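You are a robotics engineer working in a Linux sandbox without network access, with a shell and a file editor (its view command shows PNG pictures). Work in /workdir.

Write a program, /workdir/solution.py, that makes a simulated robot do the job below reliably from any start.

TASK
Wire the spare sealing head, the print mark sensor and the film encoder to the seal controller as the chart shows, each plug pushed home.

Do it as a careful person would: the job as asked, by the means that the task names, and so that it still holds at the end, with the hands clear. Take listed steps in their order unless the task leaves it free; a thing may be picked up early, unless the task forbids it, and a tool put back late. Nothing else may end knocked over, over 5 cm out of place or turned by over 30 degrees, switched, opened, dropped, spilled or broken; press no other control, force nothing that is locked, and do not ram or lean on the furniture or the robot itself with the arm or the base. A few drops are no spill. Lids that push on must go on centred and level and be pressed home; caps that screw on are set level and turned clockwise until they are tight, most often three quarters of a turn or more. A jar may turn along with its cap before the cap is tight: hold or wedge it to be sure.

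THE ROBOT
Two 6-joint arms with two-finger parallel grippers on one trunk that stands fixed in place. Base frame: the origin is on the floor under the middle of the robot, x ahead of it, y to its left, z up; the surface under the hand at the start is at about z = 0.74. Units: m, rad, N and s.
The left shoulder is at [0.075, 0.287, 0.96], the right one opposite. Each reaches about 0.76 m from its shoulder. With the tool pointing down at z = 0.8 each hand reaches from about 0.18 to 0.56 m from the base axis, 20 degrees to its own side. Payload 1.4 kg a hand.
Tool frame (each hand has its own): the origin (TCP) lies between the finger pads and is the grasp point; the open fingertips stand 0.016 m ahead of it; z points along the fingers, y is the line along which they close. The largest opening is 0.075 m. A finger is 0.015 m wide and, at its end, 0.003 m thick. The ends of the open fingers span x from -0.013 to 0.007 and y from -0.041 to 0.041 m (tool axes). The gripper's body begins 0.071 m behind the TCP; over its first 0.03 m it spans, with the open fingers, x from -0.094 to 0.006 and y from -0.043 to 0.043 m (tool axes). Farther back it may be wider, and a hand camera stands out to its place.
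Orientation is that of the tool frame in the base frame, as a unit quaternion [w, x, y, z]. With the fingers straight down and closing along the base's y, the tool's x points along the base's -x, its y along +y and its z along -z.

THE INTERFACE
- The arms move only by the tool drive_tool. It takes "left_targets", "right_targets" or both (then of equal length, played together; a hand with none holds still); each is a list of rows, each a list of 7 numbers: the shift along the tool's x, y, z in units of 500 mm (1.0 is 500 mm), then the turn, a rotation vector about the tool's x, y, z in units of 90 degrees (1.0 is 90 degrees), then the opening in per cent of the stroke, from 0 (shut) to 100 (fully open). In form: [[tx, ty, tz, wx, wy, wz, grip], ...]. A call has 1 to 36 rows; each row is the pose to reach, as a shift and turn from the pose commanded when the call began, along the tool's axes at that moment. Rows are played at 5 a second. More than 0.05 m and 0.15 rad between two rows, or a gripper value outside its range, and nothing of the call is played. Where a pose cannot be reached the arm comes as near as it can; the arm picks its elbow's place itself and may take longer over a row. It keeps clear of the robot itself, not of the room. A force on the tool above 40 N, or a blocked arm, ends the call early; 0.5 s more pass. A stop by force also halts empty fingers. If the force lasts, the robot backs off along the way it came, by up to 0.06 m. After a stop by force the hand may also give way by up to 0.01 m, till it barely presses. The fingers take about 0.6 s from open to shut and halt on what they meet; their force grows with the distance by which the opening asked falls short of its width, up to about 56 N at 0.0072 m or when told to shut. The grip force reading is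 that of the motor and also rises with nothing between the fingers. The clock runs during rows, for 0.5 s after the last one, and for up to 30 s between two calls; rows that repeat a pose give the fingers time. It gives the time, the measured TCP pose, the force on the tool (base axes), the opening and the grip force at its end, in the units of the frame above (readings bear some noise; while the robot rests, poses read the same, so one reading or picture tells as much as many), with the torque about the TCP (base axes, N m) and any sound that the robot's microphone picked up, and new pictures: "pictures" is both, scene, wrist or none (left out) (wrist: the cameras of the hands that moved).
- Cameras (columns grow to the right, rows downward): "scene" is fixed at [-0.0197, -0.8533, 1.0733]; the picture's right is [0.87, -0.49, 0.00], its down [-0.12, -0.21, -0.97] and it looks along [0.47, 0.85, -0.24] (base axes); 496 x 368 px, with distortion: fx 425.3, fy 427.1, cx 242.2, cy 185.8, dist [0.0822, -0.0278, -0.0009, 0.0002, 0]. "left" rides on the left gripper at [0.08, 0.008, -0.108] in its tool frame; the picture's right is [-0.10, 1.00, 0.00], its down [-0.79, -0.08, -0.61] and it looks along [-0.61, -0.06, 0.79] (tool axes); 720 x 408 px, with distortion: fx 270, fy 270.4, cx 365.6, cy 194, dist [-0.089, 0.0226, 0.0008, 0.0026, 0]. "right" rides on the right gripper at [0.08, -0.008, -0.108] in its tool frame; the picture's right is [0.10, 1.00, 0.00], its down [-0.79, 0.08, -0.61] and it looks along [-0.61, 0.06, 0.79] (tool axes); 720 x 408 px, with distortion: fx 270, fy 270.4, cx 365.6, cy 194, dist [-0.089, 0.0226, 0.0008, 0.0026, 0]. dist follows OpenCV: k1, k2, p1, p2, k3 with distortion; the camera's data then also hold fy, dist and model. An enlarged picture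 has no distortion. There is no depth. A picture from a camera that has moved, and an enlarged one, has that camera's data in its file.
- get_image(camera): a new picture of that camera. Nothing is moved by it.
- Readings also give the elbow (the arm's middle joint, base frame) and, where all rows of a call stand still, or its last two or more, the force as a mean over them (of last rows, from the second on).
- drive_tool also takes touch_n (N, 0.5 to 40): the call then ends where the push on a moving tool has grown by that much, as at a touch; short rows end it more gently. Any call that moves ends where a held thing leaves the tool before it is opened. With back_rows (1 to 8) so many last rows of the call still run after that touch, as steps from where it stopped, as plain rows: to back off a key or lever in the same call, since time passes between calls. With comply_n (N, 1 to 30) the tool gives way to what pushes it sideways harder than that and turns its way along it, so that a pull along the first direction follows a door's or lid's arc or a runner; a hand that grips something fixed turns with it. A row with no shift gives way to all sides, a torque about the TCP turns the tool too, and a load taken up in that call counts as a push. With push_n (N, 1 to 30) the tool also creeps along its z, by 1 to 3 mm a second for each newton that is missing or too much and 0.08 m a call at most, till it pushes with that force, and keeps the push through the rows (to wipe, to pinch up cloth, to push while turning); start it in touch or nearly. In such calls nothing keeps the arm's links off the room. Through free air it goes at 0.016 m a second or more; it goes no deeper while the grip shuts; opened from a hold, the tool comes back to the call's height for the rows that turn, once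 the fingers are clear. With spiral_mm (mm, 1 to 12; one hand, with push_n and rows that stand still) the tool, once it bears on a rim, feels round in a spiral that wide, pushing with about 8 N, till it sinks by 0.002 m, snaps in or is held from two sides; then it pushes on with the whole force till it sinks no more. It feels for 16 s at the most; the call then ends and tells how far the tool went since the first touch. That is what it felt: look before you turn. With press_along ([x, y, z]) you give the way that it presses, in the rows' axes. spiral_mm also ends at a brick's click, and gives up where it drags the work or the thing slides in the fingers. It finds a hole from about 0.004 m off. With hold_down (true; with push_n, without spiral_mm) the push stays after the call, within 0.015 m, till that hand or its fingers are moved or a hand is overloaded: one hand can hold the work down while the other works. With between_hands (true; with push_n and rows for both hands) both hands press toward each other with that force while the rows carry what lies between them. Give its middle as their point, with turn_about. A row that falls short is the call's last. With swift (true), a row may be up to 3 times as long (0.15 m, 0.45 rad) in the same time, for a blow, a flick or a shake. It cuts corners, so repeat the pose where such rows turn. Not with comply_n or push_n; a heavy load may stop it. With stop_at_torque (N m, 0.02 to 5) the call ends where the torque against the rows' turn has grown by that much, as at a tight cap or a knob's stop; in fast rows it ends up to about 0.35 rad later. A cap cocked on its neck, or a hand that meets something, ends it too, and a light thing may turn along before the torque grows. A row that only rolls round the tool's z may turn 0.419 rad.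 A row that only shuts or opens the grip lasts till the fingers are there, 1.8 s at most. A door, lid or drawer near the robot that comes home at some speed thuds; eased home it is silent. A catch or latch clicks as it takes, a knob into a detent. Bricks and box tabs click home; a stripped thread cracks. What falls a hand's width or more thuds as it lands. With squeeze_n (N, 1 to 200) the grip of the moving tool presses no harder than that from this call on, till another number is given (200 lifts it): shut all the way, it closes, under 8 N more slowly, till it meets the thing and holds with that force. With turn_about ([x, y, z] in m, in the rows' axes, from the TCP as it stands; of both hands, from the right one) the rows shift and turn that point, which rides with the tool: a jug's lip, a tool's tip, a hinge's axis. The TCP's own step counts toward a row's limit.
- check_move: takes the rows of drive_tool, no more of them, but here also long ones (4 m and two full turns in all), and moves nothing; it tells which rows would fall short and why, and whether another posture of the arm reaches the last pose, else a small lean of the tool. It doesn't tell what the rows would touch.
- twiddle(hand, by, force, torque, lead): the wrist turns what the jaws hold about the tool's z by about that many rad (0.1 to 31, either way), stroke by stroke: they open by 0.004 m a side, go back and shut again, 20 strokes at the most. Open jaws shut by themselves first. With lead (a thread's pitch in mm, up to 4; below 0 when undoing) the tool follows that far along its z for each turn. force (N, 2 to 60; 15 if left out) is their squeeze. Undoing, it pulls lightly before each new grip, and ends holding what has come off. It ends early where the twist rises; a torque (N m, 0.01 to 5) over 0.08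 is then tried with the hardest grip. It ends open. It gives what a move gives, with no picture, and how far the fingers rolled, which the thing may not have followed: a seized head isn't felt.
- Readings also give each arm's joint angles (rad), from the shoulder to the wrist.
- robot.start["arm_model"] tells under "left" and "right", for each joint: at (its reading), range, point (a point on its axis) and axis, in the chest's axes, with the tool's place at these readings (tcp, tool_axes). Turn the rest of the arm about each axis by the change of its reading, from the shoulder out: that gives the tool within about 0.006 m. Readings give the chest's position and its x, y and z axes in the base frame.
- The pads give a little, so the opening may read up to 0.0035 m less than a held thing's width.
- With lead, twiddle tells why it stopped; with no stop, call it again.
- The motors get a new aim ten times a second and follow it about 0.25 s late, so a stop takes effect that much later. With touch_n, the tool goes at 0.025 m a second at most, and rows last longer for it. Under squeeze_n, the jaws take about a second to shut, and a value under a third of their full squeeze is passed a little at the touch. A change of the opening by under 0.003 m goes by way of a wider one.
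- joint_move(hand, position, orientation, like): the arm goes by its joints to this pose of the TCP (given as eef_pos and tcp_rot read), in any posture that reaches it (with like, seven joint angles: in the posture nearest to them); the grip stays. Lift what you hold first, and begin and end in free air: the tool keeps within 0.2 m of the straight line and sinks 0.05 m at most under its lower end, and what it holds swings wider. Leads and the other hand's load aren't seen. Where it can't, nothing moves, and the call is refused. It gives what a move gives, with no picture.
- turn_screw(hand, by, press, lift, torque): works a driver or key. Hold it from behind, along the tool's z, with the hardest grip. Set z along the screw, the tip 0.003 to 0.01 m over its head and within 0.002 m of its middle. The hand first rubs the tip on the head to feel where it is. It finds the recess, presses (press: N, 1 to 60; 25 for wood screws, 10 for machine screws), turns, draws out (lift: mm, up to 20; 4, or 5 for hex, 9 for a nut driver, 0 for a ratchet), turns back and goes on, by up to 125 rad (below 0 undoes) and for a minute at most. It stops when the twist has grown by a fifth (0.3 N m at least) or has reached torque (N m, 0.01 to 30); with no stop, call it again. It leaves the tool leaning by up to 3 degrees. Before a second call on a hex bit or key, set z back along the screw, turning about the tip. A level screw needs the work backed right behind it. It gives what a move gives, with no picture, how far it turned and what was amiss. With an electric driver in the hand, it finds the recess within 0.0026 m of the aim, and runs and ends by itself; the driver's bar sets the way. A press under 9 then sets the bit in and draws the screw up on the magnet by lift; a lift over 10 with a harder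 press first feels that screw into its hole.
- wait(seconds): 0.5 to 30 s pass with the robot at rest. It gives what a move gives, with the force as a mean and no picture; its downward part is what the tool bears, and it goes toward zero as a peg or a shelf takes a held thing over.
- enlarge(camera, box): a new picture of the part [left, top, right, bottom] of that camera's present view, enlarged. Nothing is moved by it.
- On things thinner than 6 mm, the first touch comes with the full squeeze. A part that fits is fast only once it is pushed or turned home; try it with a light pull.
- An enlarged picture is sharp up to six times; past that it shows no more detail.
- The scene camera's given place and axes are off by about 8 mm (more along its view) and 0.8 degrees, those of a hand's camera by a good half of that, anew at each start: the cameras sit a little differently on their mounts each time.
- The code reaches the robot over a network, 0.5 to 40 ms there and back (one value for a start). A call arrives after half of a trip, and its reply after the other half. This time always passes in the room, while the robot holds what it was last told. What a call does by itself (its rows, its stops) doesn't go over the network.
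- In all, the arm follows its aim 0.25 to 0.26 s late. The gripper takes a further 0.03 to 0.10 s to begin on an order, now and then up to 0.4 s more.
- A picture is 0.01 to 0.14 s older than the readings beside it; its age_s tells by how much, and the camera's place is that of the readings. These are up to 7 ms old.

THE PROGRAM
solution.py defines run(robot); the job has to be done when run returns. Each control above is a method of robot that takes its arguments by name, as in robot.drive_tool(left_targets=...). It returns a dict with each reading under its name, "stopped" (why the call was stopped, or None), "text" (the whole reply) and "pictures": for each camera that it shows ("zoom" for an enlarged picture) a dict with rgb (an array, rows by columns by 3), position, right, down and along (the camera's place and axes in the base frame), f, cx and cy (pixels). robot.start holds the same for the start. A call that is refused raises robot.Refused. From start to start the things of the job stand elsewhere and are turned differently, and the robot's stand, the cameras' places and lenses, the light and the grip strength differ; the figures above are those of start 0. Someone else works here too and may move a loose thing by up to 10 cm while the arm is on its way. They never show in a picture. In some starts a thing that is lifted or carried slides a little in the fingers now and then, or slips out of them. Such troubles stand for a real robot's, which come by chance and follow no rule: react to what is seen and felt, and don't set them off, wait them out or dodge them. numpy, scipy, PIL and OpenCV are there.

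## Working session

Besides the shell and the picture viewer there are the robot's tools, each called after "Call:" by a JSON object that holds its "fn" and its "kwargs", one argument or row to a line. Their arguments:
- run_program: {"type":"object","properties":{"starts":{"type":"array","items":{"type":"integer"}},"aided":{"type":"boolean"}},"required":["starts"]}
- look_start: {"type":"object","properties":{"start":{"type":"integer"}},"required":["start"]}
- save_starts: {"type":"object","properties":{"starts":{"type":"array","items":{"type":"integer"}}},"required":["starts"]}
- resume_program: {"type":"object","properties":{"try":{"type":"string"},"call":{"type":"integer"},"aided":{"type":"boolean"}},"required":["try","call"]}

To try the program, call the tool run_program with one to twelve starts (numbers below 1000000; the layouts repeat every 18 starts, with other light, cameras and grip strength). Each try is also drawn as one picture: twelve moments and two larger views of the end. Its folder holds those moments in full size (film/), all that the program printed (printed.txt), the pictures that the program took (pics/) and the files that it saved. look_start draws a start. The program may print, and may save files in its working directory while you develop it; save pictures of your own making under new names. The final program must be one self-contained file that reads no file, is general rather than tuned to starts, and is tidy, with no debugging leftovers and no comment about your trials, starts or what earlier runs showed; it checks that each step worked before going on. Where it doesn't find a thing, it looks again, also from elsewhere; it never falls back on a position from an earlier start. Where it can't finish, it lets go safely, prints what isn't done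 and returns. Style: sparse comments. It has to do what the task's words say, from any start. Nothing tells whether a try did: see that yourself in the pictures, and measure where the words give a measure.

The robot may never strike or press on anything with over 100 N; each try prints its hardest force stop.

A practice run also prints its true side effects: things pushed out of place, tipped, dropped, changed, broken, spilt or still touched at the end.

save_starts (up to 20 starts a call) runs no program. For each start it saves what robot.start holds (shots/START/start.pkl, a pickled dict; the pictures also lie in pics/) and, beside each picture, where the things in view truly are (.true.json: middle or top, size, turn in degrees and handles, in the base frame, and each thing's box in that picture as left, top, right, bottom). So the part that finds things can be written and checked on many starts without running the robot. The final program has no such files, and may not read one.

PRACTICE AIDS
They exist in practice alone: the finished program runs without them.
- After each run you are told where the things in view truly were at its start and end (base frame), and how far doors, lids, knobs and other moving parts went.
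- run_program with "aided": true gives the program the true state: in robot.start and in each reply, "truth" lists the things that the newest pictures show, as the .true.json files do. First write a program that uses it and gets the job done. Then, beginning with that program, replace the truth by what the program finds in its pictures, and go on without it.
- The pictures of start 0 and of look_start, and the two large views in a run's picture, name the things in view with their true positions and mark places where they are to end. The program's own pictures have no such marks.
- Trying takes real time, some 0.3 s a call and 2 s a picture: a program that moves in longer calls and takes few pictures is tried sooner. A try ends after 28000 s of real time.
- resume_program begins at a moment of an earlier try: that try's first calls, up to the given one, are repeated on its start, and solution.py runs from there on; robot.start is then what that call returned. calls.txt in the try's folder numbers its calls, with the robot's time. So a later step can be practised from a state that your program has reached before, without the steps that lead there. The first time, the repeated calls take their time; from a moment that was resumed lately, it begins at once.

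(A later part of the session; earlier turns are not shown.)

```bash
cd /workdir/dev && cat s6_hand.py
```

```text
# ---------------------------------------------------------------- a hand and what is known of its errors

# A hand's errors: joint offsets, give under the arm's weight, the camera's turn, and slack that changes with motion.
SLACK = 0.22 * DEG
ERROR_SPREAD = np.r_[np.array([1.5, 1.5, 1.5, 3.5, 3.5, 3.5, 0.15, 0.15, 0.5, 0.4, 0.4, 0.4]) * DEG, [SLACK] * 6]
LOOSE = np.diag([0.02 ** 2] * 3 + [0.1 ** 2] * 3)
STROKE = 0.075


class Setback(Exception):
    """A step did not work out."""


class Estimate:
    """A Kalman filter of the rig's place (x, y, yaw) and both hands' errors."""

    def __init__(self):
        self.x = np.r_[0.5, 0, 0, np.zeros(36)]
        self.P = np.diag(np.r_[0.1, 0.15, 0.3, ERROR_SPREAD, ERROR_SPREAD] ** 2)
        self.seated = []

    def rig(self, x=None):
        x = self.x if x is None else x
        return flat(x[0], x[1], TABLE + SOCKET_Z * MM, x[2])

    def socket(self, y):
        return self.rig() @ pose((0, y * MM, 0))

    def forget_slack(self, part, kept):
        keep = np.ones(len(self.x))
        keep[part.stop - 6:part.stop] = kept
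        self.x, self.P = self.x * keep, self.P * np.outer(keep, keep) + np.diag((1 - keep ** 2) * SLACK ** 2)

    def update(self, predict, information, evidence):
        """Takes in a measurement of predict(x) in information form."""
        x, before = self.x.copy(), np.linalg.inv(self.P)
        for _ in range(3):
            y, J = jacobian(predict, x)
            H = before + J.T @ information @ J
            x = x + np.linalg.solve(H, J.T @ (evidence - information @ y) - before @ (x - self.x))
        self.x, self.P = x, np.linalg.inv(H)


class Hand:
    def __init__(self, robot, name, estimate):
        self.robot, self.name, self.estimate = robot, name, estimate
        self.side = 1 if name == "left" else -1
        self.part = slice(3, 21) if name == "left" else slice(21, 39)
        start = robot.start
        self.chain = Chain(start["arm_model"][name], pose(start["chest position"]))
        self.q = self.chain.at
        self.note(start)
        self.given = self.mount = inv(self.read) @ Shot(start["pictures"][name]).read
        self.command, self.opening, self.gains = self.read, STROKE, 1.0
        self.colour, self.held, self.snapped = None, None, False

    def note(self, reply):
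        w, x, y, z = reply[self.name + "_tcp_rot"]
        self.read = pose(reply[self.name + "_eef_pos"], Rotation.from_quat([x, y, z, w]).as_matrix())
        q = np.array(reply[self.name + "_joint angles"])[JOINTS]
        self.estimate.forget_slack(self.part, np.exp(-np.abs(q - self.q) / 0.15))
        self.q, self.width = q, reply[self.name + "_width"]

    def bend(self, q, x=None, slack=1.0):
        """What turns a pose as read at these joint angles into the true one."""
        e = (self.estimate.x if x is None else x)[self.part]
        extra = e[:6] + slack * e[12:]
        extra[1:4] += e[6:9] * self.chain.loads(q)[1:4]
        return self.chain.forward(q + extra)[0] @ inv(self.chain.forward(q)[0])

    def tool(self, x=None):
        return self.bend(self.q, x) @ self.read

    def camera_on_tool(self, x=None):
        return pose(turn=rot((self.estimate.x if x is None else x)[self.part][9:12])) @ self.mount

    def camera(self, x=None):
        return self.tool(x) @ self.camera_on_tool(x)

    def holds(self):
        return self.held is not None and self.width > PLUGS[self.colour][1] * MM - 0.005

    def hold(self):
        """The tool's pose in the frame of the plug that it holds."""
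        return inv(self.camera_on_tool() @ self.held)

    def reading_for(self, target):
        """The reading at which the tool is truly at the target, the joint angles there and their room."""
        q, wanted = self.q, target
        for _ in range(2):
            q, room = self.chain.solve(wanted, q)
            if room < -0.9:
                break
            wanted = inv(self.bend(q, slack=np.exp(-np.abs(q - self.q) / 0.15))) @ target
        return wanted, q, room

    def within_reach(self, target):
        """The target, or a pose a little lower or nearer to the shoulder if the arm cannot take it."""
        ways = [unit(self.chain.points[1] - target[:3, 3])] + [np.array([0, 0, -1])] * int(target[2, 3] > TABLE + 0.16)
        nearby = (pose(size * way) @ target for size in np.arange(0, 0.07, 0.012) for way in ways)
        return next((T for T in nearby if self.reading_for(T)[2] > 2 * DEG), target)

    # ------------------------------------------------------------ moving

    def drive(self, rows, **options):
        reply = self.robot.drive_tool(**{self.name + "_targets": [[float(v) for v in row] for row in rows]}, **options)
        self.note(reply)
        self.snapped |= "snap" in str(reply.get("heard"))
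        return reply

    def row(self, target):
        shift, turn = np.split(untwist(inv(self.command) @ target), 2)
        return [*(shift / 0.5), *(turn / (np.pi / 2)), 100 * self.opening / STROKE]

    def follow(self, poses, step=0.04, turn=0.12, rest=1, **options):
        """Commands the tool along straight lines through poses given as readings; tells what stopped it."""
        path, last = [], self.command
        for target in poses:
            change = untwist(inv(last) @ target)
            count = int(max(np.linalg.norm(change[:3]) / step, np.linalg.norm(change[3:]) / turn)) + 1
            path += [last @ twist(change * k / count) for k in range(1, count + 1)]
            last = target
        path += [last] * rest
        for first in range(0, len(path), 24):
            piece = path[first:first + 24]
            reply = self.drive([self.row(T) for T in piece], **options)
            shift, turn = np.split(untwist(inv(self.read) @ piece[-1]), 2)
            short = "out of reach" in reply["text"] and (np.linalg.norm(shift) > 0.006 or np.linalg.norm(turn) > 0.03)
            trouble = reply["stopped"] or ("the place is out of reach" if short else None)
            self.command = self.read if trouble else piece[-1]
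            if trouble:
                log("   trouble", [l for l in reply["text"].split("\n") if "reach" in l or "stopped" in l])
                break
        return trouble

    def go(self, *targets, **options):
        """Goes through true poses, turning the way that the joints allow."""
        path, q, place = [], self.q, self.command[:3, 3]
        for target in targets:
            wanted, goal, room = self.reading_for(self.within_reach(target))
            shares = np.linspace(0, 1, int(np.abs(goal - q).max() / 0.5) + 2)[1:-1] if room > -0.9 else []
            path += [pose(place + s * (wanted[:3, 3] - place), self.chain.forward(q + s * (goal - q))[0][:3, :3])
                     for s in shares] + [wanted]
            q, place = goal, wanted[:3, 3]
        trouble = self.follow(path, **options)
        if trouble:
            raise Setback(trouble)

    def correct(self, target):
        """Moves the command by what is missing to a true pose nearby."""
        trouble = self.follow([self.command @ inv(self.read) @ self.reading_for(target)[0]], rest=0)
        if trouble:
            raise Setback(trouble)

    def set_fingers(self, opening):
        self.opening = opening
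        self.follow([self.command], rest=3)

    # ------------------------------------------------------------ looking

    def shot(self, picture):
        shot = Shot(picture, self.gains)
        shot.camera = self.camera()
        parts = [apply(inv(self.mount), part) for part in gripper_parts(self.width)]
        plugs = [(colour, inv(shot.camera) @ self.estimate.socket(y)) for colour, y in self.estimate.seated]
        plugs += [(self.colour, self.held)] * (self.held is not None)
        shot.hidden = cover(shot, parts + [apply(T, box_corners(*plug_box(colour))) for colour, T in plugs], 4)
        return shot

    def look(self):
        picture = self.robot.get_image(camera=self.name)["pictures"][self.name]
        self.read = Shot(picture).read @ inv(self.given)
        return self.shot(picture)

    def zoom(self, wide, point, times):
        """An enlarged picture round a point given in the camera's axes."""
        size = wide.size / times
        corner = np.clip(wide.pixels(np.asarray(point)) - size / 2, 0, wide.size - size)
        box = [int(round(v)) for v in (*corner, *(corner + size))]
        return self.shot(self.robot.enlarge(camera=self.name, box=box)["pictures"]["zoom"])

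    def rig_seen(self, x=None):
        return inv(self.camera(x)) @ self.estimate.rig(x)

    def fit_rig(self, shots, guess, prior, reaches, used=True):
        def measure(x, reach):
            T = guess @ twist(x)
            found = [shot.find_edges(apply(T, FACE_POINTS), FACE_WAYS @ T[:3, :3].T, FACE_STEPS, reach, FACE_LEAST)
                     for shot in shots]

            def residuals(x):
                points = apply(guess @ twist(x), FACE_POINTS)
                return np.hstack([np.sum((s.pixels(points) - f[0]) * f[1], 1) for s, f in zip(shots, found)])
            return residuals, np.hstack([np.minimum(f[2] / 0.2, 1) * used for f in found])

        x, covariance, misses = fit_edges(measure, prior, reaches)
        return x, covariance, np.sum(np.abs(misses) < 0.6), np.sum(np.isfinite(misses))

    def sight_rig(self, shots, guess=None, doubt=1.0):
        """Corrects the estimate by the socket faces in the pictures; tells how many edge points agreed."""
        self.estimate.forget_slack(self.part, 0.9)
        if guess is None:
            guess = self.rig_seen()
            J = jacobian(lambda x: untwist(inv(guess) @ self.rig_seen(x)), self.estimate.x)[1]
            prior = doubt ** 2 * (J @ self.estimate.P @ J.T + np.diag([3e-4 ** 2] * 3 + [1e-3 ** 2] * 3))
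        else:
            prior = LOOSE
        best = None
        for reaches in ((3, 2, 2), (7, 5, 3, 2, 2), (12, 9, 6, 4, 3, 2, 2)):
            fit = self.fit_rig(shots, guess, prior, reaches)
            best = fit if best is None or fit[2] > best[2] else best
            if best[2] > 0.85 * best[3]:
                break
        x, covariance, agreed, found = best
        if agreed < max(40, 0.62 * found):
            return 0
        H = np.linalg.inv(covariance)
        self.estimate.update(lambda x: untwist(inv(guess) @ self.rig_seen(x)), H - np.linalg.inv(prior), H @ x)
        for shot in shots:
            shot.camera = self.camera()
        return agreed

    def seek_rig(self, wide):
        """Finds the rig without a close guess."""
        seen = inv(self.camera())
        matches = [match_face(wide, "controller", seen @ flat(x, 0, TABLE + SOCKET_Z * MM, yaw), 90, 35)
                   for x in 0.25 + 0.19 * 1.05 ** np.arange(14) for yaw in np.arange(-18, 19, 3) * DEG]
        fits = []
        for _, guess in sorted(matches, key=lambda m: -m[0])[:5]:
            for half in (0.15, 0.25, 0.4):
                x, _, agreed, _ = self.fit_rig([wide], guess, LOOSE, (4, 3, 2), np.abs(FACE_POINTS[:, 1]) < half)
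                guess = guess @ twist(x)
            fits.append((agreed, guess))
        agreed, guess = max(fits, key=lambda fit: fit[0])
        return agreed > 250 and self.sight_rig([wide], guess) > 0
```

```bash
cd /workdir/dev && cat s7_grip.py
```

```text
# ---------------------------------------------------------------- choosing a grip

Plug = namedtuple("Plug", "colour pose shot")
# tool: the tool's pose in the frame of the lying plug; square: the same once the fingers have squared the plug.
Grip = namedtuple("Grip", "cost tool square opening high upright")


def middle(plug):
    return apply(plug.pose, (-PLUGS[plug.colour][0] / 2 * MM, 0, 0))


@lru_cache
def grips(colour):
    """The ways to take a lying plug, the plainest first; upright ones are fit for plugging in."""
    _, width, height, _ = np.array(PLUGS[colour]) * MM
    tips = np.vstack([on_finger([(x, t, 0) for x in (-6, 6) for t in (0, 3.1)], side, width) for side in (-1, 1)])

    def placed(R, gap):
        corners = tips @ R.T
        return pose((-0.02 - corners[:, 0].mean(), -corners[:, 1].mean(), gap - height / 2 - corners[:, 2].min()), R)

    found = []
    for flip, tilt, lean, yaw, high, spare in product((0, 180), (30, 10), (0, -9, 9, -18, 18, -27, 27),
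                                                      (0, -12, 12, -24, 24), (False, True), (16, 10)):
        step = abs(width * np.sin(lean * DEG))
        if step + 0.005 * high > 0.0085:
            continue
        gap = 0.0016 + 0.005 * high
        tool = placed(rot((0, 0, (flip + yaw) * DEG)) @ rot((lean * DEG, 0, 0)) @ leaning(tilt * DEG), gap)
        square = placed(rot((0, 0, flip * DEG)) @ leaning(tilt * DEG), gap + step / 2)
        opening = width / np.cos(yaw * DEG) + 0.013 * abs(np.tan(yaw * DEG)) + spare * MM
        cost = (step / 0.0045) ** 2 + (yaw / 20) ** 2 + 0.9 * high + (16 - spare + 30 - tilt) / 30 + flip / 300
        found.append(Grip(cost, tool, square, opening, high, flip == 0 and tilt == 30))
    return sorted(found, key=lambda grip: grip.cost)


@lru_cache
def gripper_points(opening):
    """Points all over the gripper and its camera, in the tool's frame."""
    parts = gripper_parts(opening) + [box_corners((0.05, -0.032, -0.135), (0.105, 0.032, -0.088))]
    points = np.vstack([(s * part[:, None] + (1 - s) * part[None]).reshape(-1, 3) for part in parts for s in (0.17, 0.33, 0.5)])
    return np.unique(points.round(4), axis=0)


def fixed_boxes(seated):
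    """The devices, the chart and the seated plugs as lowest and highest corners in the rig's frame."""
    boxes = [((90, -400, -40), (300, 400, 400))]
    for device in DEVICES.values():
        y, half = device["y"], device["half"]
        boxes += [((0, y - half, -40), (120, y + half, 38)), ((6, y - half + 5, -40), (120, y + half - 5, device["top"]))]
    boxes += [((-60, y - PLUGS[colour][1] / 2, -40), (0, y + PLUGS[colour][1] / 2, 9)) for colour, y in seated]
    return np.array(boxes) * MM


def clearance(points, boxes):
    """The least distance of points from boxes, negative inside."""
    beyond = np.maximum(boxes[:, :1] - points, points - boxes[:, 1:])
    return (np.linalg.norm(np.maximum(beyond, 0), axis=2) + np.minimum(beyond.max(2), 0)).min()


def shortfall(value, enough, unit_step):
    return max(0.0, (enough - value) / unit_step) ** 2


def crowding(shot, mask, points):
    """The share of places on the table at which the mask shows a lead."""
    points = np.c_[points[:, :2], np.full(len(points), points[:, 2].min())]
    at = shot.pixels(apply(inv(shot.camera), points))
    return np.mean(shot.sample(at, mask) * shot.inside(at))


def is_covered(plug):
    """Whether another lead lies across the plug or its sleeve."""
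    low, high = plug_box(plug.colour)
    top = np.array(list(product(np.linspace(low[0] - 0.008, -0.002, 14), np.linspace(low[1], high[1], 7)[1:-1], [high[2]])))
    return crowding(plug.shot, leads_in(plug.shot, set(COLOURS) - {plug.colour}), apply(plug.pose, top)) > 0.08


def reach_cost(hand, tool):
    return shortfall(hand.reading_for(tool)[2], 12 * DEG, 4 * DEG)


def best_goal(hand, tool_on_plug, goals, bound=np.inf):
    """The cheapest of (cost, pose of the plug) when the arm's reach is counted."""
    best = bound, None
    for cost, goal in sorted(goals, key=lambda goal: goal[0]):
        if cost >= best[0]:
            break
        best = min(best, (cost + reach_cost(hand, goal @ tool_on_plug), goal), key=lambda goal: goal[0])
    return best


def best_grip(hand, plug, others, boxes, goals, allowed):
    """The cheapest allowed grip that is clear of things, within reach, and can bring the plug to a goal."""
    to_rig, shot = inv(hand.estimate.rig()), plug.shot
    low, high = plug_box(plug.colour)
    own = cover(shot, [apply(inv(shot.camera) @ plug.pose, box_corners(low - 1.5 * MM, high + 1.5 * MM))], 1)
    mask = leads_in(shot) * (1 - own)
    near = [other for other in others if 0.01 < np.linalg.norm(middle(other) - middle(plug)) < 0.09]
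    best, onward = (12.0, None), {}
    for grip in filter(allowed, grips(plug.colour)):
        if grip.cost >= best[0]:
            break
        tool = plug.pose @ grip.tool
        points = apply(tool, gripper_points(round(grip.opening, 3)))
        cost = grip.cost + shortfall(clearance(apply(to_rig, points), boxes), 0.008, 0.003)
        for other in near:
            cost += shortfall(clearance(apply(inv(other.pose), points), np.array([plug_box(other.colour)])), 0.003, 0.003)
        if not grip.high:
            swept = [(x, side * y, 0.016) for x in np.linspace(-0.008, 0.009, 6) for side in (-1, 1)
                     for y in np.linspace(high[1] + 0.002, grip.opening / 2 + 0.004, 6)]
            cost += min(15 * crowding(shot, mask, apply(tool, swept)), 4)
        if cost < best[0]:
            key = grip.square[:3, :3].round(2).tobytes()
            if key not in onward:
                onward[key] = best_goal(hand, grip.square, goals, best[0])[0]
            cost += onward[key]
        if cost < best[0]:
            best = min(best, (cost + reach_cost(hand, tool), grip), key=lambda choice: choice[0])
    return best


# ---------------------------------------------------------------- which lead lies on which

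def plan_view(shots, rig):
    """Each colour's tint on the table, by mm from the faces and from y = -650 mm, out of the nearest picture."""
    back, y = np.meshgrid(np.arange(260), np.arange(-650, 651), indexing="ij")
    floor = apply(rig, np.stack([-back, y, 0 * y + 4 - SOCKET_Z], -1) * MM)
    seen = [apply(inv(shot.camera), floor) for shot in shots]
    at = [shot.pixels(points) for shot, points in zip(shots, seen)]
    detail = [shot.open_at(pixels) * shot.f[0] / np.linalg.norm(points, axis=2) for shot, pixels, points in zip(shots, at, seen)]
    image = np.choose(np.argmax(detail, 0)[..., None], [shot.sample(pixels, shot.rgb) for shot, pixels in zip(shots, at)])
    return {colour: np.clip(tint(image, colour) / 0.4, 0, 1) for colour in COLOURS}


def course(shade, ends):
    """The rows and columns of a cable that runs along the columns of a plan view between two (row, column) ends."""
    (row, first), (last_row, last) = sorted(ends, key=lambda end: end[1])
    cost, steps = 0.5 * np.abs(np.arange(len(shade)) - row), []
    for column in shade.T[first:last]:
        options = [np.roll(cost, step) + 0.06 * step ** 2 for step in range(-2, 3)]
        steps.append(np.argmin(options, 0) - 2)
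        cost = np.min(options, 0) - column
    rows = [np.argmin(cost + 0.5 * np.abs(np.arange(len(shade)) - last_row))]
    for step in steps[::-1]:
        rows.append((rows[-1] - step[rows[-1]]) % len(shade))
    return np.array(rows[-2::-1], int), np.arange(first, last)
```

```bash
cd /workdir/dev && cat s8_job.py
```

```text
# ---------------------------------------------------------------- the job

SIDES = {"green": 1, "red": 1, "yellow": -1, "blue": -1}
SOCKETS = ([(colour, DEVICES["controller"]["sockets"][colour]) for colour in SIDES] +
           [(colour, DEVICES[name]["sockets"][colour])
            for colour, name in zip(SIDES, ("head", "head", "sensor", "encoder"))])
# Places of a hand in the rig's frame: x, y to its own side, z, and the tilt in degrees.
VIEWS = ((-0.21, 0.23, 0.225, 8), (-0.12, 0.11, 0.15, 3), (-0.14, 0.4, 0.15, 3))
ASIDE = (-0.19, 0.56, 0.19, 10)
RELEASE = 0.013
STIFFNESS = np.array([80, 80, 80, 12, 12, 12])


class Job:
    def __init__(self, robot):
        self.robot, self.estimate = robot, Estimate()
        self.hands = {hand.side: hand for hand in (Hand(robot, name, self.estimate) for name in HANDS)}
        self.seated, self.plugs, self.overviews = self.estimate.seated, [], {}
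        self.tries, self.pinched, self.drawn_out = Counter(), set(), set()

    def in_rig(self, point):
        return apply(inv(self.estimate.rig()), point)

    def outward(self, plug):
        return SIDES[plug.colour] * self.in_rig(middle(plug))[1]

    def lying(self, colour, back, y, yaw):
        """The pose of a plug on the table, by its middle in the rig's frame."""
        length, _, height, _ = PLUGS[colour]
        return self.estimate.rig() @ flat(-back, y, (height / 2 - SOCKET_Z) * MM, yaw) @ pose((length / 2 * MM, 0, 0))

    # ------------------------------------------------------------ finding things

    def prepare(self, hand):
        """Finds the camera's place on the hand, its colour cast, and the rig."""
        wides, zooms, mount = [hand.robot.start["pictures"][hand.name]], [], None
        for x, y, z, tilt in ((0.36, 0.17, 0.98, -8), (0.377, 0.13, 0.937, 35), (0.33, 0.06, 0.93, 30),
                              (0.35, 0.22, 0.95, 40), (0.3, 0.15, 0.92, 20)):
            hand.go(pose((x, y * hand.side, z), leaning(tilt * DEG)))
            wides.append(hand.robot.get_image(camera=hand.name)["pictures"][hand.name])
            if mount is None:
                zooms.append(hand.robot.enlarge(camera=hand.name, box=[245, 100, 485, 236])["pictures"]["zoom"])
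            if len(wides) == 2:
                table = np.median(wides[-1]["rgb"][30:150, 120:600], (0, 1)) + 1
                hand.gains = table.mean() / table
                continue
            if mount is None:
                brightest = [Shot(dict(shots[-1], rgb=np.max([s["rgb"] for s in shots], 0))) for shots in (wides, zooms)]
                mount = find_mount(*brightest, hand.given, hand.width)
            if mount is not None:
                hand.mount = mount
                wide = hand.shot(wides[-1])
                if hand.seek_rig(wide):
                    hand.sight_rig([wide, hand.zoom(wide, apply(hand.rig_seen(), (0, 0.1 * hand.side, 0)), 2)])
                    return True
        return False

    def retire(self, hand, view=VIEWS[0]):
        x, y, z, tilt = view
        target = hand.within_reach(self.estimate.rig() @ pose((x, y * hand.side, z), leaning(tilt * DEG)))
        if np.linalg.norm(target[:3, 3] - hand.tool()[:3, 3]) > 0.03:
            hand.go(target)

    def retire_both(self):
        for hand in sorted(self.hands.values(), key=lambda hand: hand.side * self.in_rig(hand.tool()[:3, 3])[1]):
            self.retire(hand)

    def survey(self):
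        """Finds the loose plugs, from further places while some are missing."""
        wanted = {colour: 2 - sum(c == colour for c, _ in self.seated) for colour in COLOURS}
        sightings, self.plugs = [], []
        self.retire_both()
        for view in VIEWS:
            for hand in self.hands.values():
                self.retire(hand, view)
                shot = hand.look()
                hand.sight_rig([shot])
                if view == VIEWS[0]:
                    self.overviews[hand] = shot
                sightings += [(likeness - 0.3 * np.linalg.norm(T[:3, 3] - shot.camera[:3, 3]), likeness, Plug(colour, T, shot))
                              for colour in COLOURS if wanted[colour]
                              for likeness, T in lying_plugs(shot, colour, self.estimate.rig())]
                self.retire(hand)
            self.plugs, doubtful = [], False
            for _, likeness, plug in sorted(sightings, key=lambda sighting: -sighting[0]):
                alike = [other for other in self.plugs if other.colour == plug.colour]
                if len(alike) < wanted[plug.colour] and all(np.linalg.norm(middle(other) - middle(plug)) > 0.03 for other in alike):
                    self.plugs.append(plug)
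                    doubtful |= likeness < 0.6
            log("survey", " ".join("%s(%d,%d,%d)" % (p.colour[0], *(self.in_rig(middle(p))[:2] * [-1e3, 1e3]), heading(p.pose) / DEG) for p in self.plugs), "doubt" * int(doubtful))
            if len(self.plugs) == sum(wanted.values()) and not doubtful:
                return

    def look_closely(self, hand, plug):
        wide = hand.look()
        hand.sight_rig([wide])
        near = [T for _, T in lying_plugs(wide, plug.colour, self.estimate.rig())
                if np.linalg.norm(T[:3, 3] - plug.pose[:3, 3]) < 0.12]
        guesses = [inv(wide.camera) @ T for T in near + [plug.pose]]
        guesses += [pose(share * guesses[0][:3, 3]) @ guesses[0] for share in (-0.15, 0.15)]
        for guess in guesses:
            seen, agreed = fit_plug(wide, plug.colour, guess, (5, 5, 3, 4, 4, 6))
            if agreed > 0.3:
                close = hand.zoom(wide, apply(seen, (-0.016, 0, 0)), 4)
                seen, agreed = fit_plug(close, plug.colour, seen, (5, 5, 5, 4, 4, 6))
                log("  close %.2f" % agreed, len(near), fmt(inv(plug.pose) @ wide.camera @ seen))
                if agreed > 0.38:
                    T, half = wide.camera @ seen, PLUGS[plug.colour][0] / 2 * MM
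                    return Plug(plug.colour, flat(*apply(T, (-half, 0, 0)), heading(T)) @ pose((half, 0, 0)), wide)
        raise Setback("the plug is not where it was seen")

    def sight_held(self, hand, spread=(1, 0.5, 1, 0.6, 2, 0.6)):
        """Measures the held plug and the faces in the same pictures; tells whether the faces were seen."""
        wide = hand.look()
        close = hand.zoom(wide, apply(hand.held, (-0.005, 0, 0.003)), 3)
        seen, agreed = fit_plug(close, hand.colour, hand.held, spread)
        if agreed < 0.4:
            seen, agreed = max((seen, agreed), fit_plug(close, hand.colour, seen, (5, 1.5, 4, 3, 12, 3)), key=lambda fit: fit[1])
        if agreed < 0.25:
            raise Setback("the plug is not seen in the fingers")
        log("    held %.2f" % agreed, fmt(inv(hand.held) @ seen), end="")
        hand.held = seen
        return hand.sight_rig([wide, close])

    # ------------------------------------------------------------ taking and laying down

    def plan(self, plug, goals, upright, hand):
        def allowed(grip):
            return (grip.upright or not upright) and (grip.high or plug.colour not in self.pinched)
        return best_grip(hand, plug, self.plugs, fixed_boxes(self.seated), goals, allowed)

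    def choose_hand(self, plug, goals, upright):
        """The cost, grip and hand for a plug: the hand of the lead's side unless the other does much better."""
        own, other = self.hands[SIDES[plug.colour]], self.hands[-SIDES[plug.colour]]
        cost, grip = self.plan(plug, goals, upright, own)
        if cost > 0.5:
            other_cost, other_grip = self.plan(plug, goals, upright, other)
            if other_cost + 0.5 < cost:
                return other_cost, other_grip, other
        return cost, grip, own

    def pick(self, plug, goals, upright):
        _, grip, hand = self.choose_hand(plug, goals, upright)
        if hand.side != SIDES[plug.colour] or self.outward(plug) < 0:
            self.retire(self.hands[-hand.side], ASIDE)
        for look in range(4):
            if grip is None:
                raise Setback("there is no room to take the plug")
            hand.opening, aimed, before = grip.opening, plug.pose @ grip.tool, plug
            hand.go(raised(aimed, 0.09), raised(aimed, 0.03))
            plug = self.look_closely(hand, plug)
            if look == 0 or np.linalg.norm(plug.pose[:3, 3] - before.pose[:3, 3]) > 0.012:
                cost, grip = self.plan(plug, goals, upright, hand)
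                log("  grip %.1f" % cost, hand.name, desc(grip))
            if grip is not None:
                shift, turn = np.split(untwist(inv(aimed) @ plug.pose @ grip.tool), 2)
                if np.linalg.norm(shift) < 0.02 and np.linalg.norm(turn) < 20 * DEG:
                    break
            hand.go(raised(aimed, 0.09))
        else:
            raise Setback("the plug does not lie still")
        tool, hand.opening = plug.pose @ grip.tool, grip.opening
        hand.go(raised(tool, 0.025), tool, step=0.012)
        miss = tool[:3, 3] - hand.tool()[:3, 3]
        log("  down miss", (miss * 1e3).round(1))
        if np.linalg.norm(miss) > 0.0025:
            hand.correct(tool)
        hand.set_fingers(0)
        spare = hand.width - PLUGS[plug.colour][1] * MM
        log("  width %.1f" % (spare * 1e3))
        self.pinched.discard(plug.colour)
        if spare > 0.0012:
            self.pinched.add(plug.colour)
        if not -0.0045 < spare <= 0.0012:
            hand.set_fingers(grip.opening)
            raise Setback("the fingers did not close on the plug alone")
        hand.colour, hand.held = plug.colour, inv(grip.square @ hand.camera_on_tool())
        self.withdraw(hand)
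        lifted = raised(hand.tool(), 0.045)
        hand.go(lifted, self.backed_off(lifted))
        return hand

    def backed_off(self, tool):
        """The pose moved far enough from the faces for turning."""
        return pose(self.estimate.rig()[:3, 0] * min(0, -0.085 - self.in_rig(tool[:3, 3])[0])) @ tool

    def let_go(self, hand):
        hand.set_fingers(hand.width + RELEASE)
        hand.held = None
        hand.go(raised(hand.tool(), 0.09))

    def laying(self, hand, goals):
        """The tool's pose for laying the held plug down at the best of the goals."""
        tool = best_goal(hand, hand.hold(), goals)[1] @ hand.hold()
        lowest = apply(tool, gripper_points(round(hand.width + RELEASE, 3)))[:, 2].min()
        return raised(tool, max(0.001, TABLE + 0.002 - lowest))

    def lay(self, hand, goals):
        tool = self.laying(hand, goals)
        hand.go(raised(tool, 0.04), raised(tool, 0.01), tool, step=0.03)
        self.let_go(hand)

    def free_places(self, colour, T):
        """Uncluttered places near a plug where it is easy to take, as (cost, pose)."""
        shot = self.overviews[self.hands[SIDES[colour]]]
        mask, (x, y, _) = leads_in(shot), self.in_rig(T[:3, 3])
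        patch = np.array(list(product(np.linspace(-0.04, 0.012, 9), np.linspace(-0.03, 0.03, 13), [0])))
        places = []
        for back, step, turn in product((0.08, 0.11, 0.14, 0.17), (-0.08, -0.04, 0, 0.04, 0.08), range(-90, 91, 30)):
            yaw = wrap(heading(T) + turn * DEG)
            place = self.lying(colour, back, np.clip(y + step, -0.52, 0.52), yaw)
            if clearance(self.in_rig(apply(place, patch)), fixed_boxes(self.seated)) > 0.012:
                places.append((10 * np.hypot(x + back, step) + abs(turn) / 120 + shortfall(-abs(yaw), -60 * DEG, 40 * DEG) +
                               10 * crowding(shot, mask, apply(place, patch)), place))
        return places

    def shift(self, plug, goals):
        self.lay(self.pick(plug, goals, upright=False), goals)

    def roll_over(self, hand):
        """Lets go of the held plug so steeply that it comes to lie on its next side."""
        rolled = [(cost, place @ pose(turn=rot((way * 62 * DEG, 0, 0))))
                  for cost, place in self.free_places(hand.colour, hand.camera() @ hand.held) for way in (-1, 1)]
        points = apply(hand.hold(), gripper_points(round(hand.width + RELEASE, 3)))
        self.lay(hand, [(cost, place) for cost, place in rolled
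                        if clearance(self.in_rig(apply(place, points)), fixed_boxes(self.seated)) > 0.02])

    def places_aside(self, plug):
        """Places far out on its own side for an outer plug, beside the other lead of that side."""
        side = SIDES[plug.colour]
        beside = [p for p in self.plugs if SIDES[p.colour] == side and p.colour != plug.colour]
        other = max(beside, key=self.outward, default=plug)
        lane = 0.085 if self.in_rig(middle(plug))[0] > self.in_rig(middle(other))[0] else 0.16
        if self.outward(other) > 0.45:
            lane = 0.085 if self.in_rig(middle(other))[0] < -0.12 else 0.16
        return [(abs(yaw - 70) / 40, self.lying(plug.colour, lane, side * 0.535, side * yaw * DEG))
                for yaw in (70, 90, 110, 130)]

    def draw_out(self, *plugs):
        """Pulls leads out to their own sides by their outer plugs, one to a hand, so that they cannot interlock."""
        goals = [self.places_aside(plug) for plug in plugs]
        hands = [self.pick(plug, places, upright=False) for plug, places in zip(plugs, goals)]
        for hand, places in zip(hands, goals):
            hand.go(raised(self.laying(hand, places), 0.04), step=0.025)
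        for hand, places in zip(hands, goals):
            self.lay(hand, places)
            self.drawn_out.add(hand.colour)

    # ------------------------------------------------------------ plugging in

    def tool_for(self, hand, y, depth):
        """The tool's pose with the held plug's pins that deep in the socket."""
        return self.estimate.socket(y) @ pose((depth - PLUGS[hand.colour][3] * MM, 0, 0)) @ hand.hold()

    def tip(self, hand, y=0):
        """Where the pins' tip is in a socket's frame: its depth, and how far it is off sideways and upward."""
        return apply(inv(self.estimate.socket(y)) @ hand.camera() @ hand.held, (PLUGS[hand.colour][3] * MM, 0, 0))

    def sight_tip(self, hand, y):
        agreed = self.sight_held(hand)
        if not agreed:
            raise Setback("the socket is not seen")
        log(" rig", agreed, "tip", (self.tip(hand, y) * 1e3).round(1), (rotvec((inv(self.estimate.socket(y)) @ hand.camera() @ hand.held)[:3, :3]) / DEG).round(1))
        return self.tip(hand, y)

    def check_hold(self, hand, y):
        """The fingers must let the plug go home, and the camera must stay off the table."""
        tool = self.tool_for(hand, y, PLUGS[hand.colour][3] * MM)
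        points = apply(tool, gripper_points(round(hand.width, 3)))
        room = clearance(self.in_rig(points), fixed_boxes(self.seated))
        log("  hold", fmt(hand.hold() @ pose(turn=leaning(30 * DEG).T)), "room %.1f" % (room * 1e3))
        if room < 0.001 or hand.hold()[2, 3] > 0.0225 or hand.reading_for(tool)[2] < 3 * DEG:
            raise Setback("the plug sits badly in the fingers")

    def line_up(self, hand, y, aside):
        """Brings the pins before their holes; the joints stick and slip, so each aim takes a few nudges."""
        def there(tip, within):
            return -0.007 < tip[0] and np.linalg.norm((tip - aside)[1:]) < within

        for _ in range(5):
            for gap in (0.006, 0.004, 0.004, 0.0035, 0.0035):
                hand.correct(pose(self.estimate.rig()[:3, :3] @ aside) @ self.tool_for(hand, y, -gap))
                if there(self.tip(hand, y), 0.0007):
                    break
            if there(self.sight_tip(hand, y), 0.001):
                return
        if np.linalg.norm(self.tip(hand, y)) > 0.02:
            raise Setback("the plug cannot be brought before its socket")

    def press(self, hand, line, forces, ahead=0.001):
        """Pushes along the sockets' axis through the reading `line`.

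        The joints are soft, so each is commanded ahead by what its share of the force bends it.
        """
        way = self.estimate.rig()[:3, 0]
        q = hand.chain.solve(pose(way * ((hand.read[:3, 3] - line[:3, 3]) @ way + ahead)) @ line, hand.q)[0]
        T, points, axes = hand.chain.forward(q)
        bend = np.cross(axes, (T @ inv(hand.hold()))[:3, 3] - points) @ way / STIFFNESS
        hand.follow([hand.chain.forward(q + force * bend)[0] for force in forces], turn=0.06, rest=0)
        log("    press", forces, "tip %.1f" % (self.tip(hand)[0] * 1e3), "snap" * hand.snapped)
        if not hand.holds():
            raise Setback("the plug left the fingers")

    def push_home(self, hand, y):
        pins, line = PLUGS[hand.colour][3] * MM, hand.reading_for(self.tool_for(hand, y, 0))[0]
        hand.snapped = False
        hand.follow([pose(self.estimate.rig()[:3, 0] * (0.003 - self.tip(hand)[0])) @ hand.command], rest=0)
        for force in (3.5, 6, 9):
            self.press(hand, line, [force])
        if self.tip(hand)[0] < 0.004:
            return False
        for force in (20, 24, 28):
            self.press(hand, line, [12, force, force, force, 0])
            short = pins - self.sight_tip(hand, y)[0]
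            if short < 0.0035 and hand.snapped or short < 0.002 and force > 20:
                return True
            if short > 0.008:
                break
        return False

    def withdraw(self, hand):
        """Draws the held plug straight back until its pins are clear of the faces."""
        line = hand.read
        for force in (0, 5, 10, 15):
            if self.tip(hand)[0] > -0.003:
                self.press(hand, line, [-force], ahead=-0.012)

    def plug_in(self, hand, y):
        self.sight_held(hand, (3, 1.5, 3, 3, 7, 3))
        self.check_hold(hand, y)
        before = self.tool_for(hand, y, -0.015)
        hand.go(self.backed_off(raised(before, 0.03)), raised(before, 0.005), before)
        for aside in np.array([(0, 0, 0), (0, 0.4, 0.6), (0, -0.5, -0.5)]) * MM:
            self.sight_tip(hand, y)
            self.check_hold(hand, y)
            self.line_up(hand, y, aside)
            if self.push_home(hand, y):
                self.seated.append((hand.colour, y))
                return self.let_go(hand)
            hand.follow([hand.read], rest=0)
            self.withdraw(hand)
            hand.go(self.tool_for(hand, y, -0.015))
        raise Setback("the plug does not go in")

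    def connect(self, plug, y):
        goals = [(0, self.estimate.socket(y))]
        if self.choose_hand(plug, goals, upright=True)[0] > 5:
            return self.shift(plug, self.free_places(plug.colour, plug.pose))
        hand = self.pick(plug, goals, upright=True)
        # Only the blue plug has a flat connector, and on its side it is a millimetre narrower.
        if plug.colour == "blue" and hand.width < 0.01445:
            return self.roll_over(hand)
        self.plug_in(hand, y)

    def recover(self, hand):
        """Lays down what the hand holds, and lifts it clear."""
        if hand.holds():
            with suppress(Setback):
                self.withdraw(hand)
                hand.go(self.backed_off(hand.tool()))
                self.lay(hand, self.free_places(hand.colour, hand.camera() @ hand.held))
        if hand.holds():
            lowest = apply(hand.tool(), gripper_points(round(hand.width, 3)))[:, 2].min()
            hand.follow([raised(hand.read, min(0, TABLE + 0.006 - lowest))], touch_n=15)
        if hand.held is not None:
            hand.set_fingers(hand.width + RELEASE)
            hand.held = None
        if hand.tool()[2, 3] < TABLE + 0.1:
            with suppress(Setback):
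                hand.go(raised(hand.tool(), TABLE + 0.11 - hand.tool()[2, 3]))

    # ------------------------------------------------------------ the order of work

    def attempt(self, method, *arguments):
        try:
            return method(*arguments)
        except Setback as setback:
            print(f"Setback: {setback}.")
            for hand in self.hands.values():
                self.recover(hand)

    def ends(self, colour):
        """A lead's loose plugs, the inner one first."""
        return sorted((plug for plug in self.plugs if plug.colour == colour), key=self.outward)

    def parting_steps(self):
        """The left leads are wired first, so a right one that lies over them would be caught in their loops."""
        whole = [colour for colour in SIDES if len(self.ends(colour)) == 2 and self.outward(self.ends(colour)[1]) > 0.1]
        if not whole:
            return
        shades = plan_view(self.overviews.values(), self.estimate.rig())
        for left, right in product(whole, whole):
            if SIDES[left] > SIDES[right]:
                sleeves = [self.in_rig(apply(plug.pose, (-0.046, 0, 0))) / MM for plug in self.ends(left)]
                cable = course(shades[left], [(int(-x), int(y) + 650) for x, y, _ in sleeves])
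                if np.max(shades[right][cable] - shades[left][cable], initial=0) > 0.45:
                    yield (left, right), self.draw_out, self.ends(right)[1], self.ends(left)[1]

    def wiring_steps(self, side):
        """What is left to do for a side's two leads: drawing out, the controller's ends, the devices' ends."""
        steps = []
        for colour in (colour for colour in SIDES if SIDES[colour] == side and self.ends(colour)):
            inner, outer = self.ends(colour)[0], self.ends(colour)[-1]
            near, far = (y for c, y in SOCKETS if c == colour)
            loose = colour not in self.drawn_out | set(dict(self.seated)) and -0.1 < self.outward(outer) < 0.49
            stages = ((loose and any(SIDES[c] != side for c, _ in self.seated), -self.outward(outer), (colour, self.draw_out, outer)),
                      ((colour, near) not in self.seated, -self.in_rig(middle(inner))[0], (near, self.connect, inner, near)),
                      ((colour, far) not in self.seated, abs(far), (far, self.connect, outer, far)))
            covered = False
            for stage, (needed, rank, step) in enumerate(stages):
                if needed:
                    covered |= is_covered(step[2])
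                    steps.append(((covered, stage, rank), step))
        return [step for _, step in sorted(steps, key=lambda entry: entry[0])]

    def next_step(self):
        """The first step that has not been tried too often, as a method and its arguments."""
        steps = [step for step in self.parting_steps() if self.tries[step[0]] < 2]
        steps += [*self.wiring_steps(1), *self.wiring_steps(-1)]
        for limit, (name, *step) in product((3, 6), steps):
            if self.tries[name] < limit:
                self.tries[name] += 1
                log("STEP", step[0].__name__, name, "t=%d" % self.robot.t)
                return step

    def inspect(self):
        """Looks at every socket anew; gives the plugs that sit in theirs but are not home."""
        unfinished = []
        self.retire_both()
        for side, places in ((1, (295, 225)), (1, (105, 35)), (-1, (-35, -105)), (-1, (-212, -314.7))):
            hand = self.hands[side]
            self.retire(self.hands[-side])
            hand.go(self.estimate.socket(np.mean(places)) @ pose((-0.03, 0, 0.1), leaning(25 * DEG)))
            wide = hand.look()
            for colour, y in (socket for socket in SOCKETS if socket[1] in places):
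                close = hand.zoom(wide, apply(hand.rig_seen(), (-0.01, y * MM, 0.005)), 3)
                n = hand.sight_rig([wide, close])
                home = inv(hand.camera()) @ self.estimate.socket(y)
                seen, agreed = fit_plug(close, colour, home, (5, 0.7, 0.7, 2, 2, 2))
                short = -(inv(home) @ seen)[0, 3]
                log("inspect", colour, y, n, "%.2f" % agreed, fmt(inv(home) @ seen))
                if (colour, y) in self.seated:
                    self.seated.remove((colour, y))
                if agreed > 0.3 and short < 0.003:
                    self.seated.append((colour, y))
                elif agreed > 0.3:
                    unfinished.append((Plug(colour, hand.camera() @ seen, wide), y))
        return unfinished

    def work(self):
        for hand in self.hands.values():
            if not any(self.attempt(self.prepare, hand) for _ in range(2)):
                return print("The devices were not found.")
        for _ in range(3):
            while len(self.seated) < len(SOCKETS):
                self.attempt(self.survey)
                step = self.next_step()
                if step is None:
                    break
                self.attempt(*step)
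            unfinished = self.attempt(self.inspect)
            if unfinished == [] and len(self.seated) == len(SOCKETS):
                break
            for plug, y in unfinished or []:
                self.attempt(self.connect, plug, y)
        self.attempt(self.retire_both)
```

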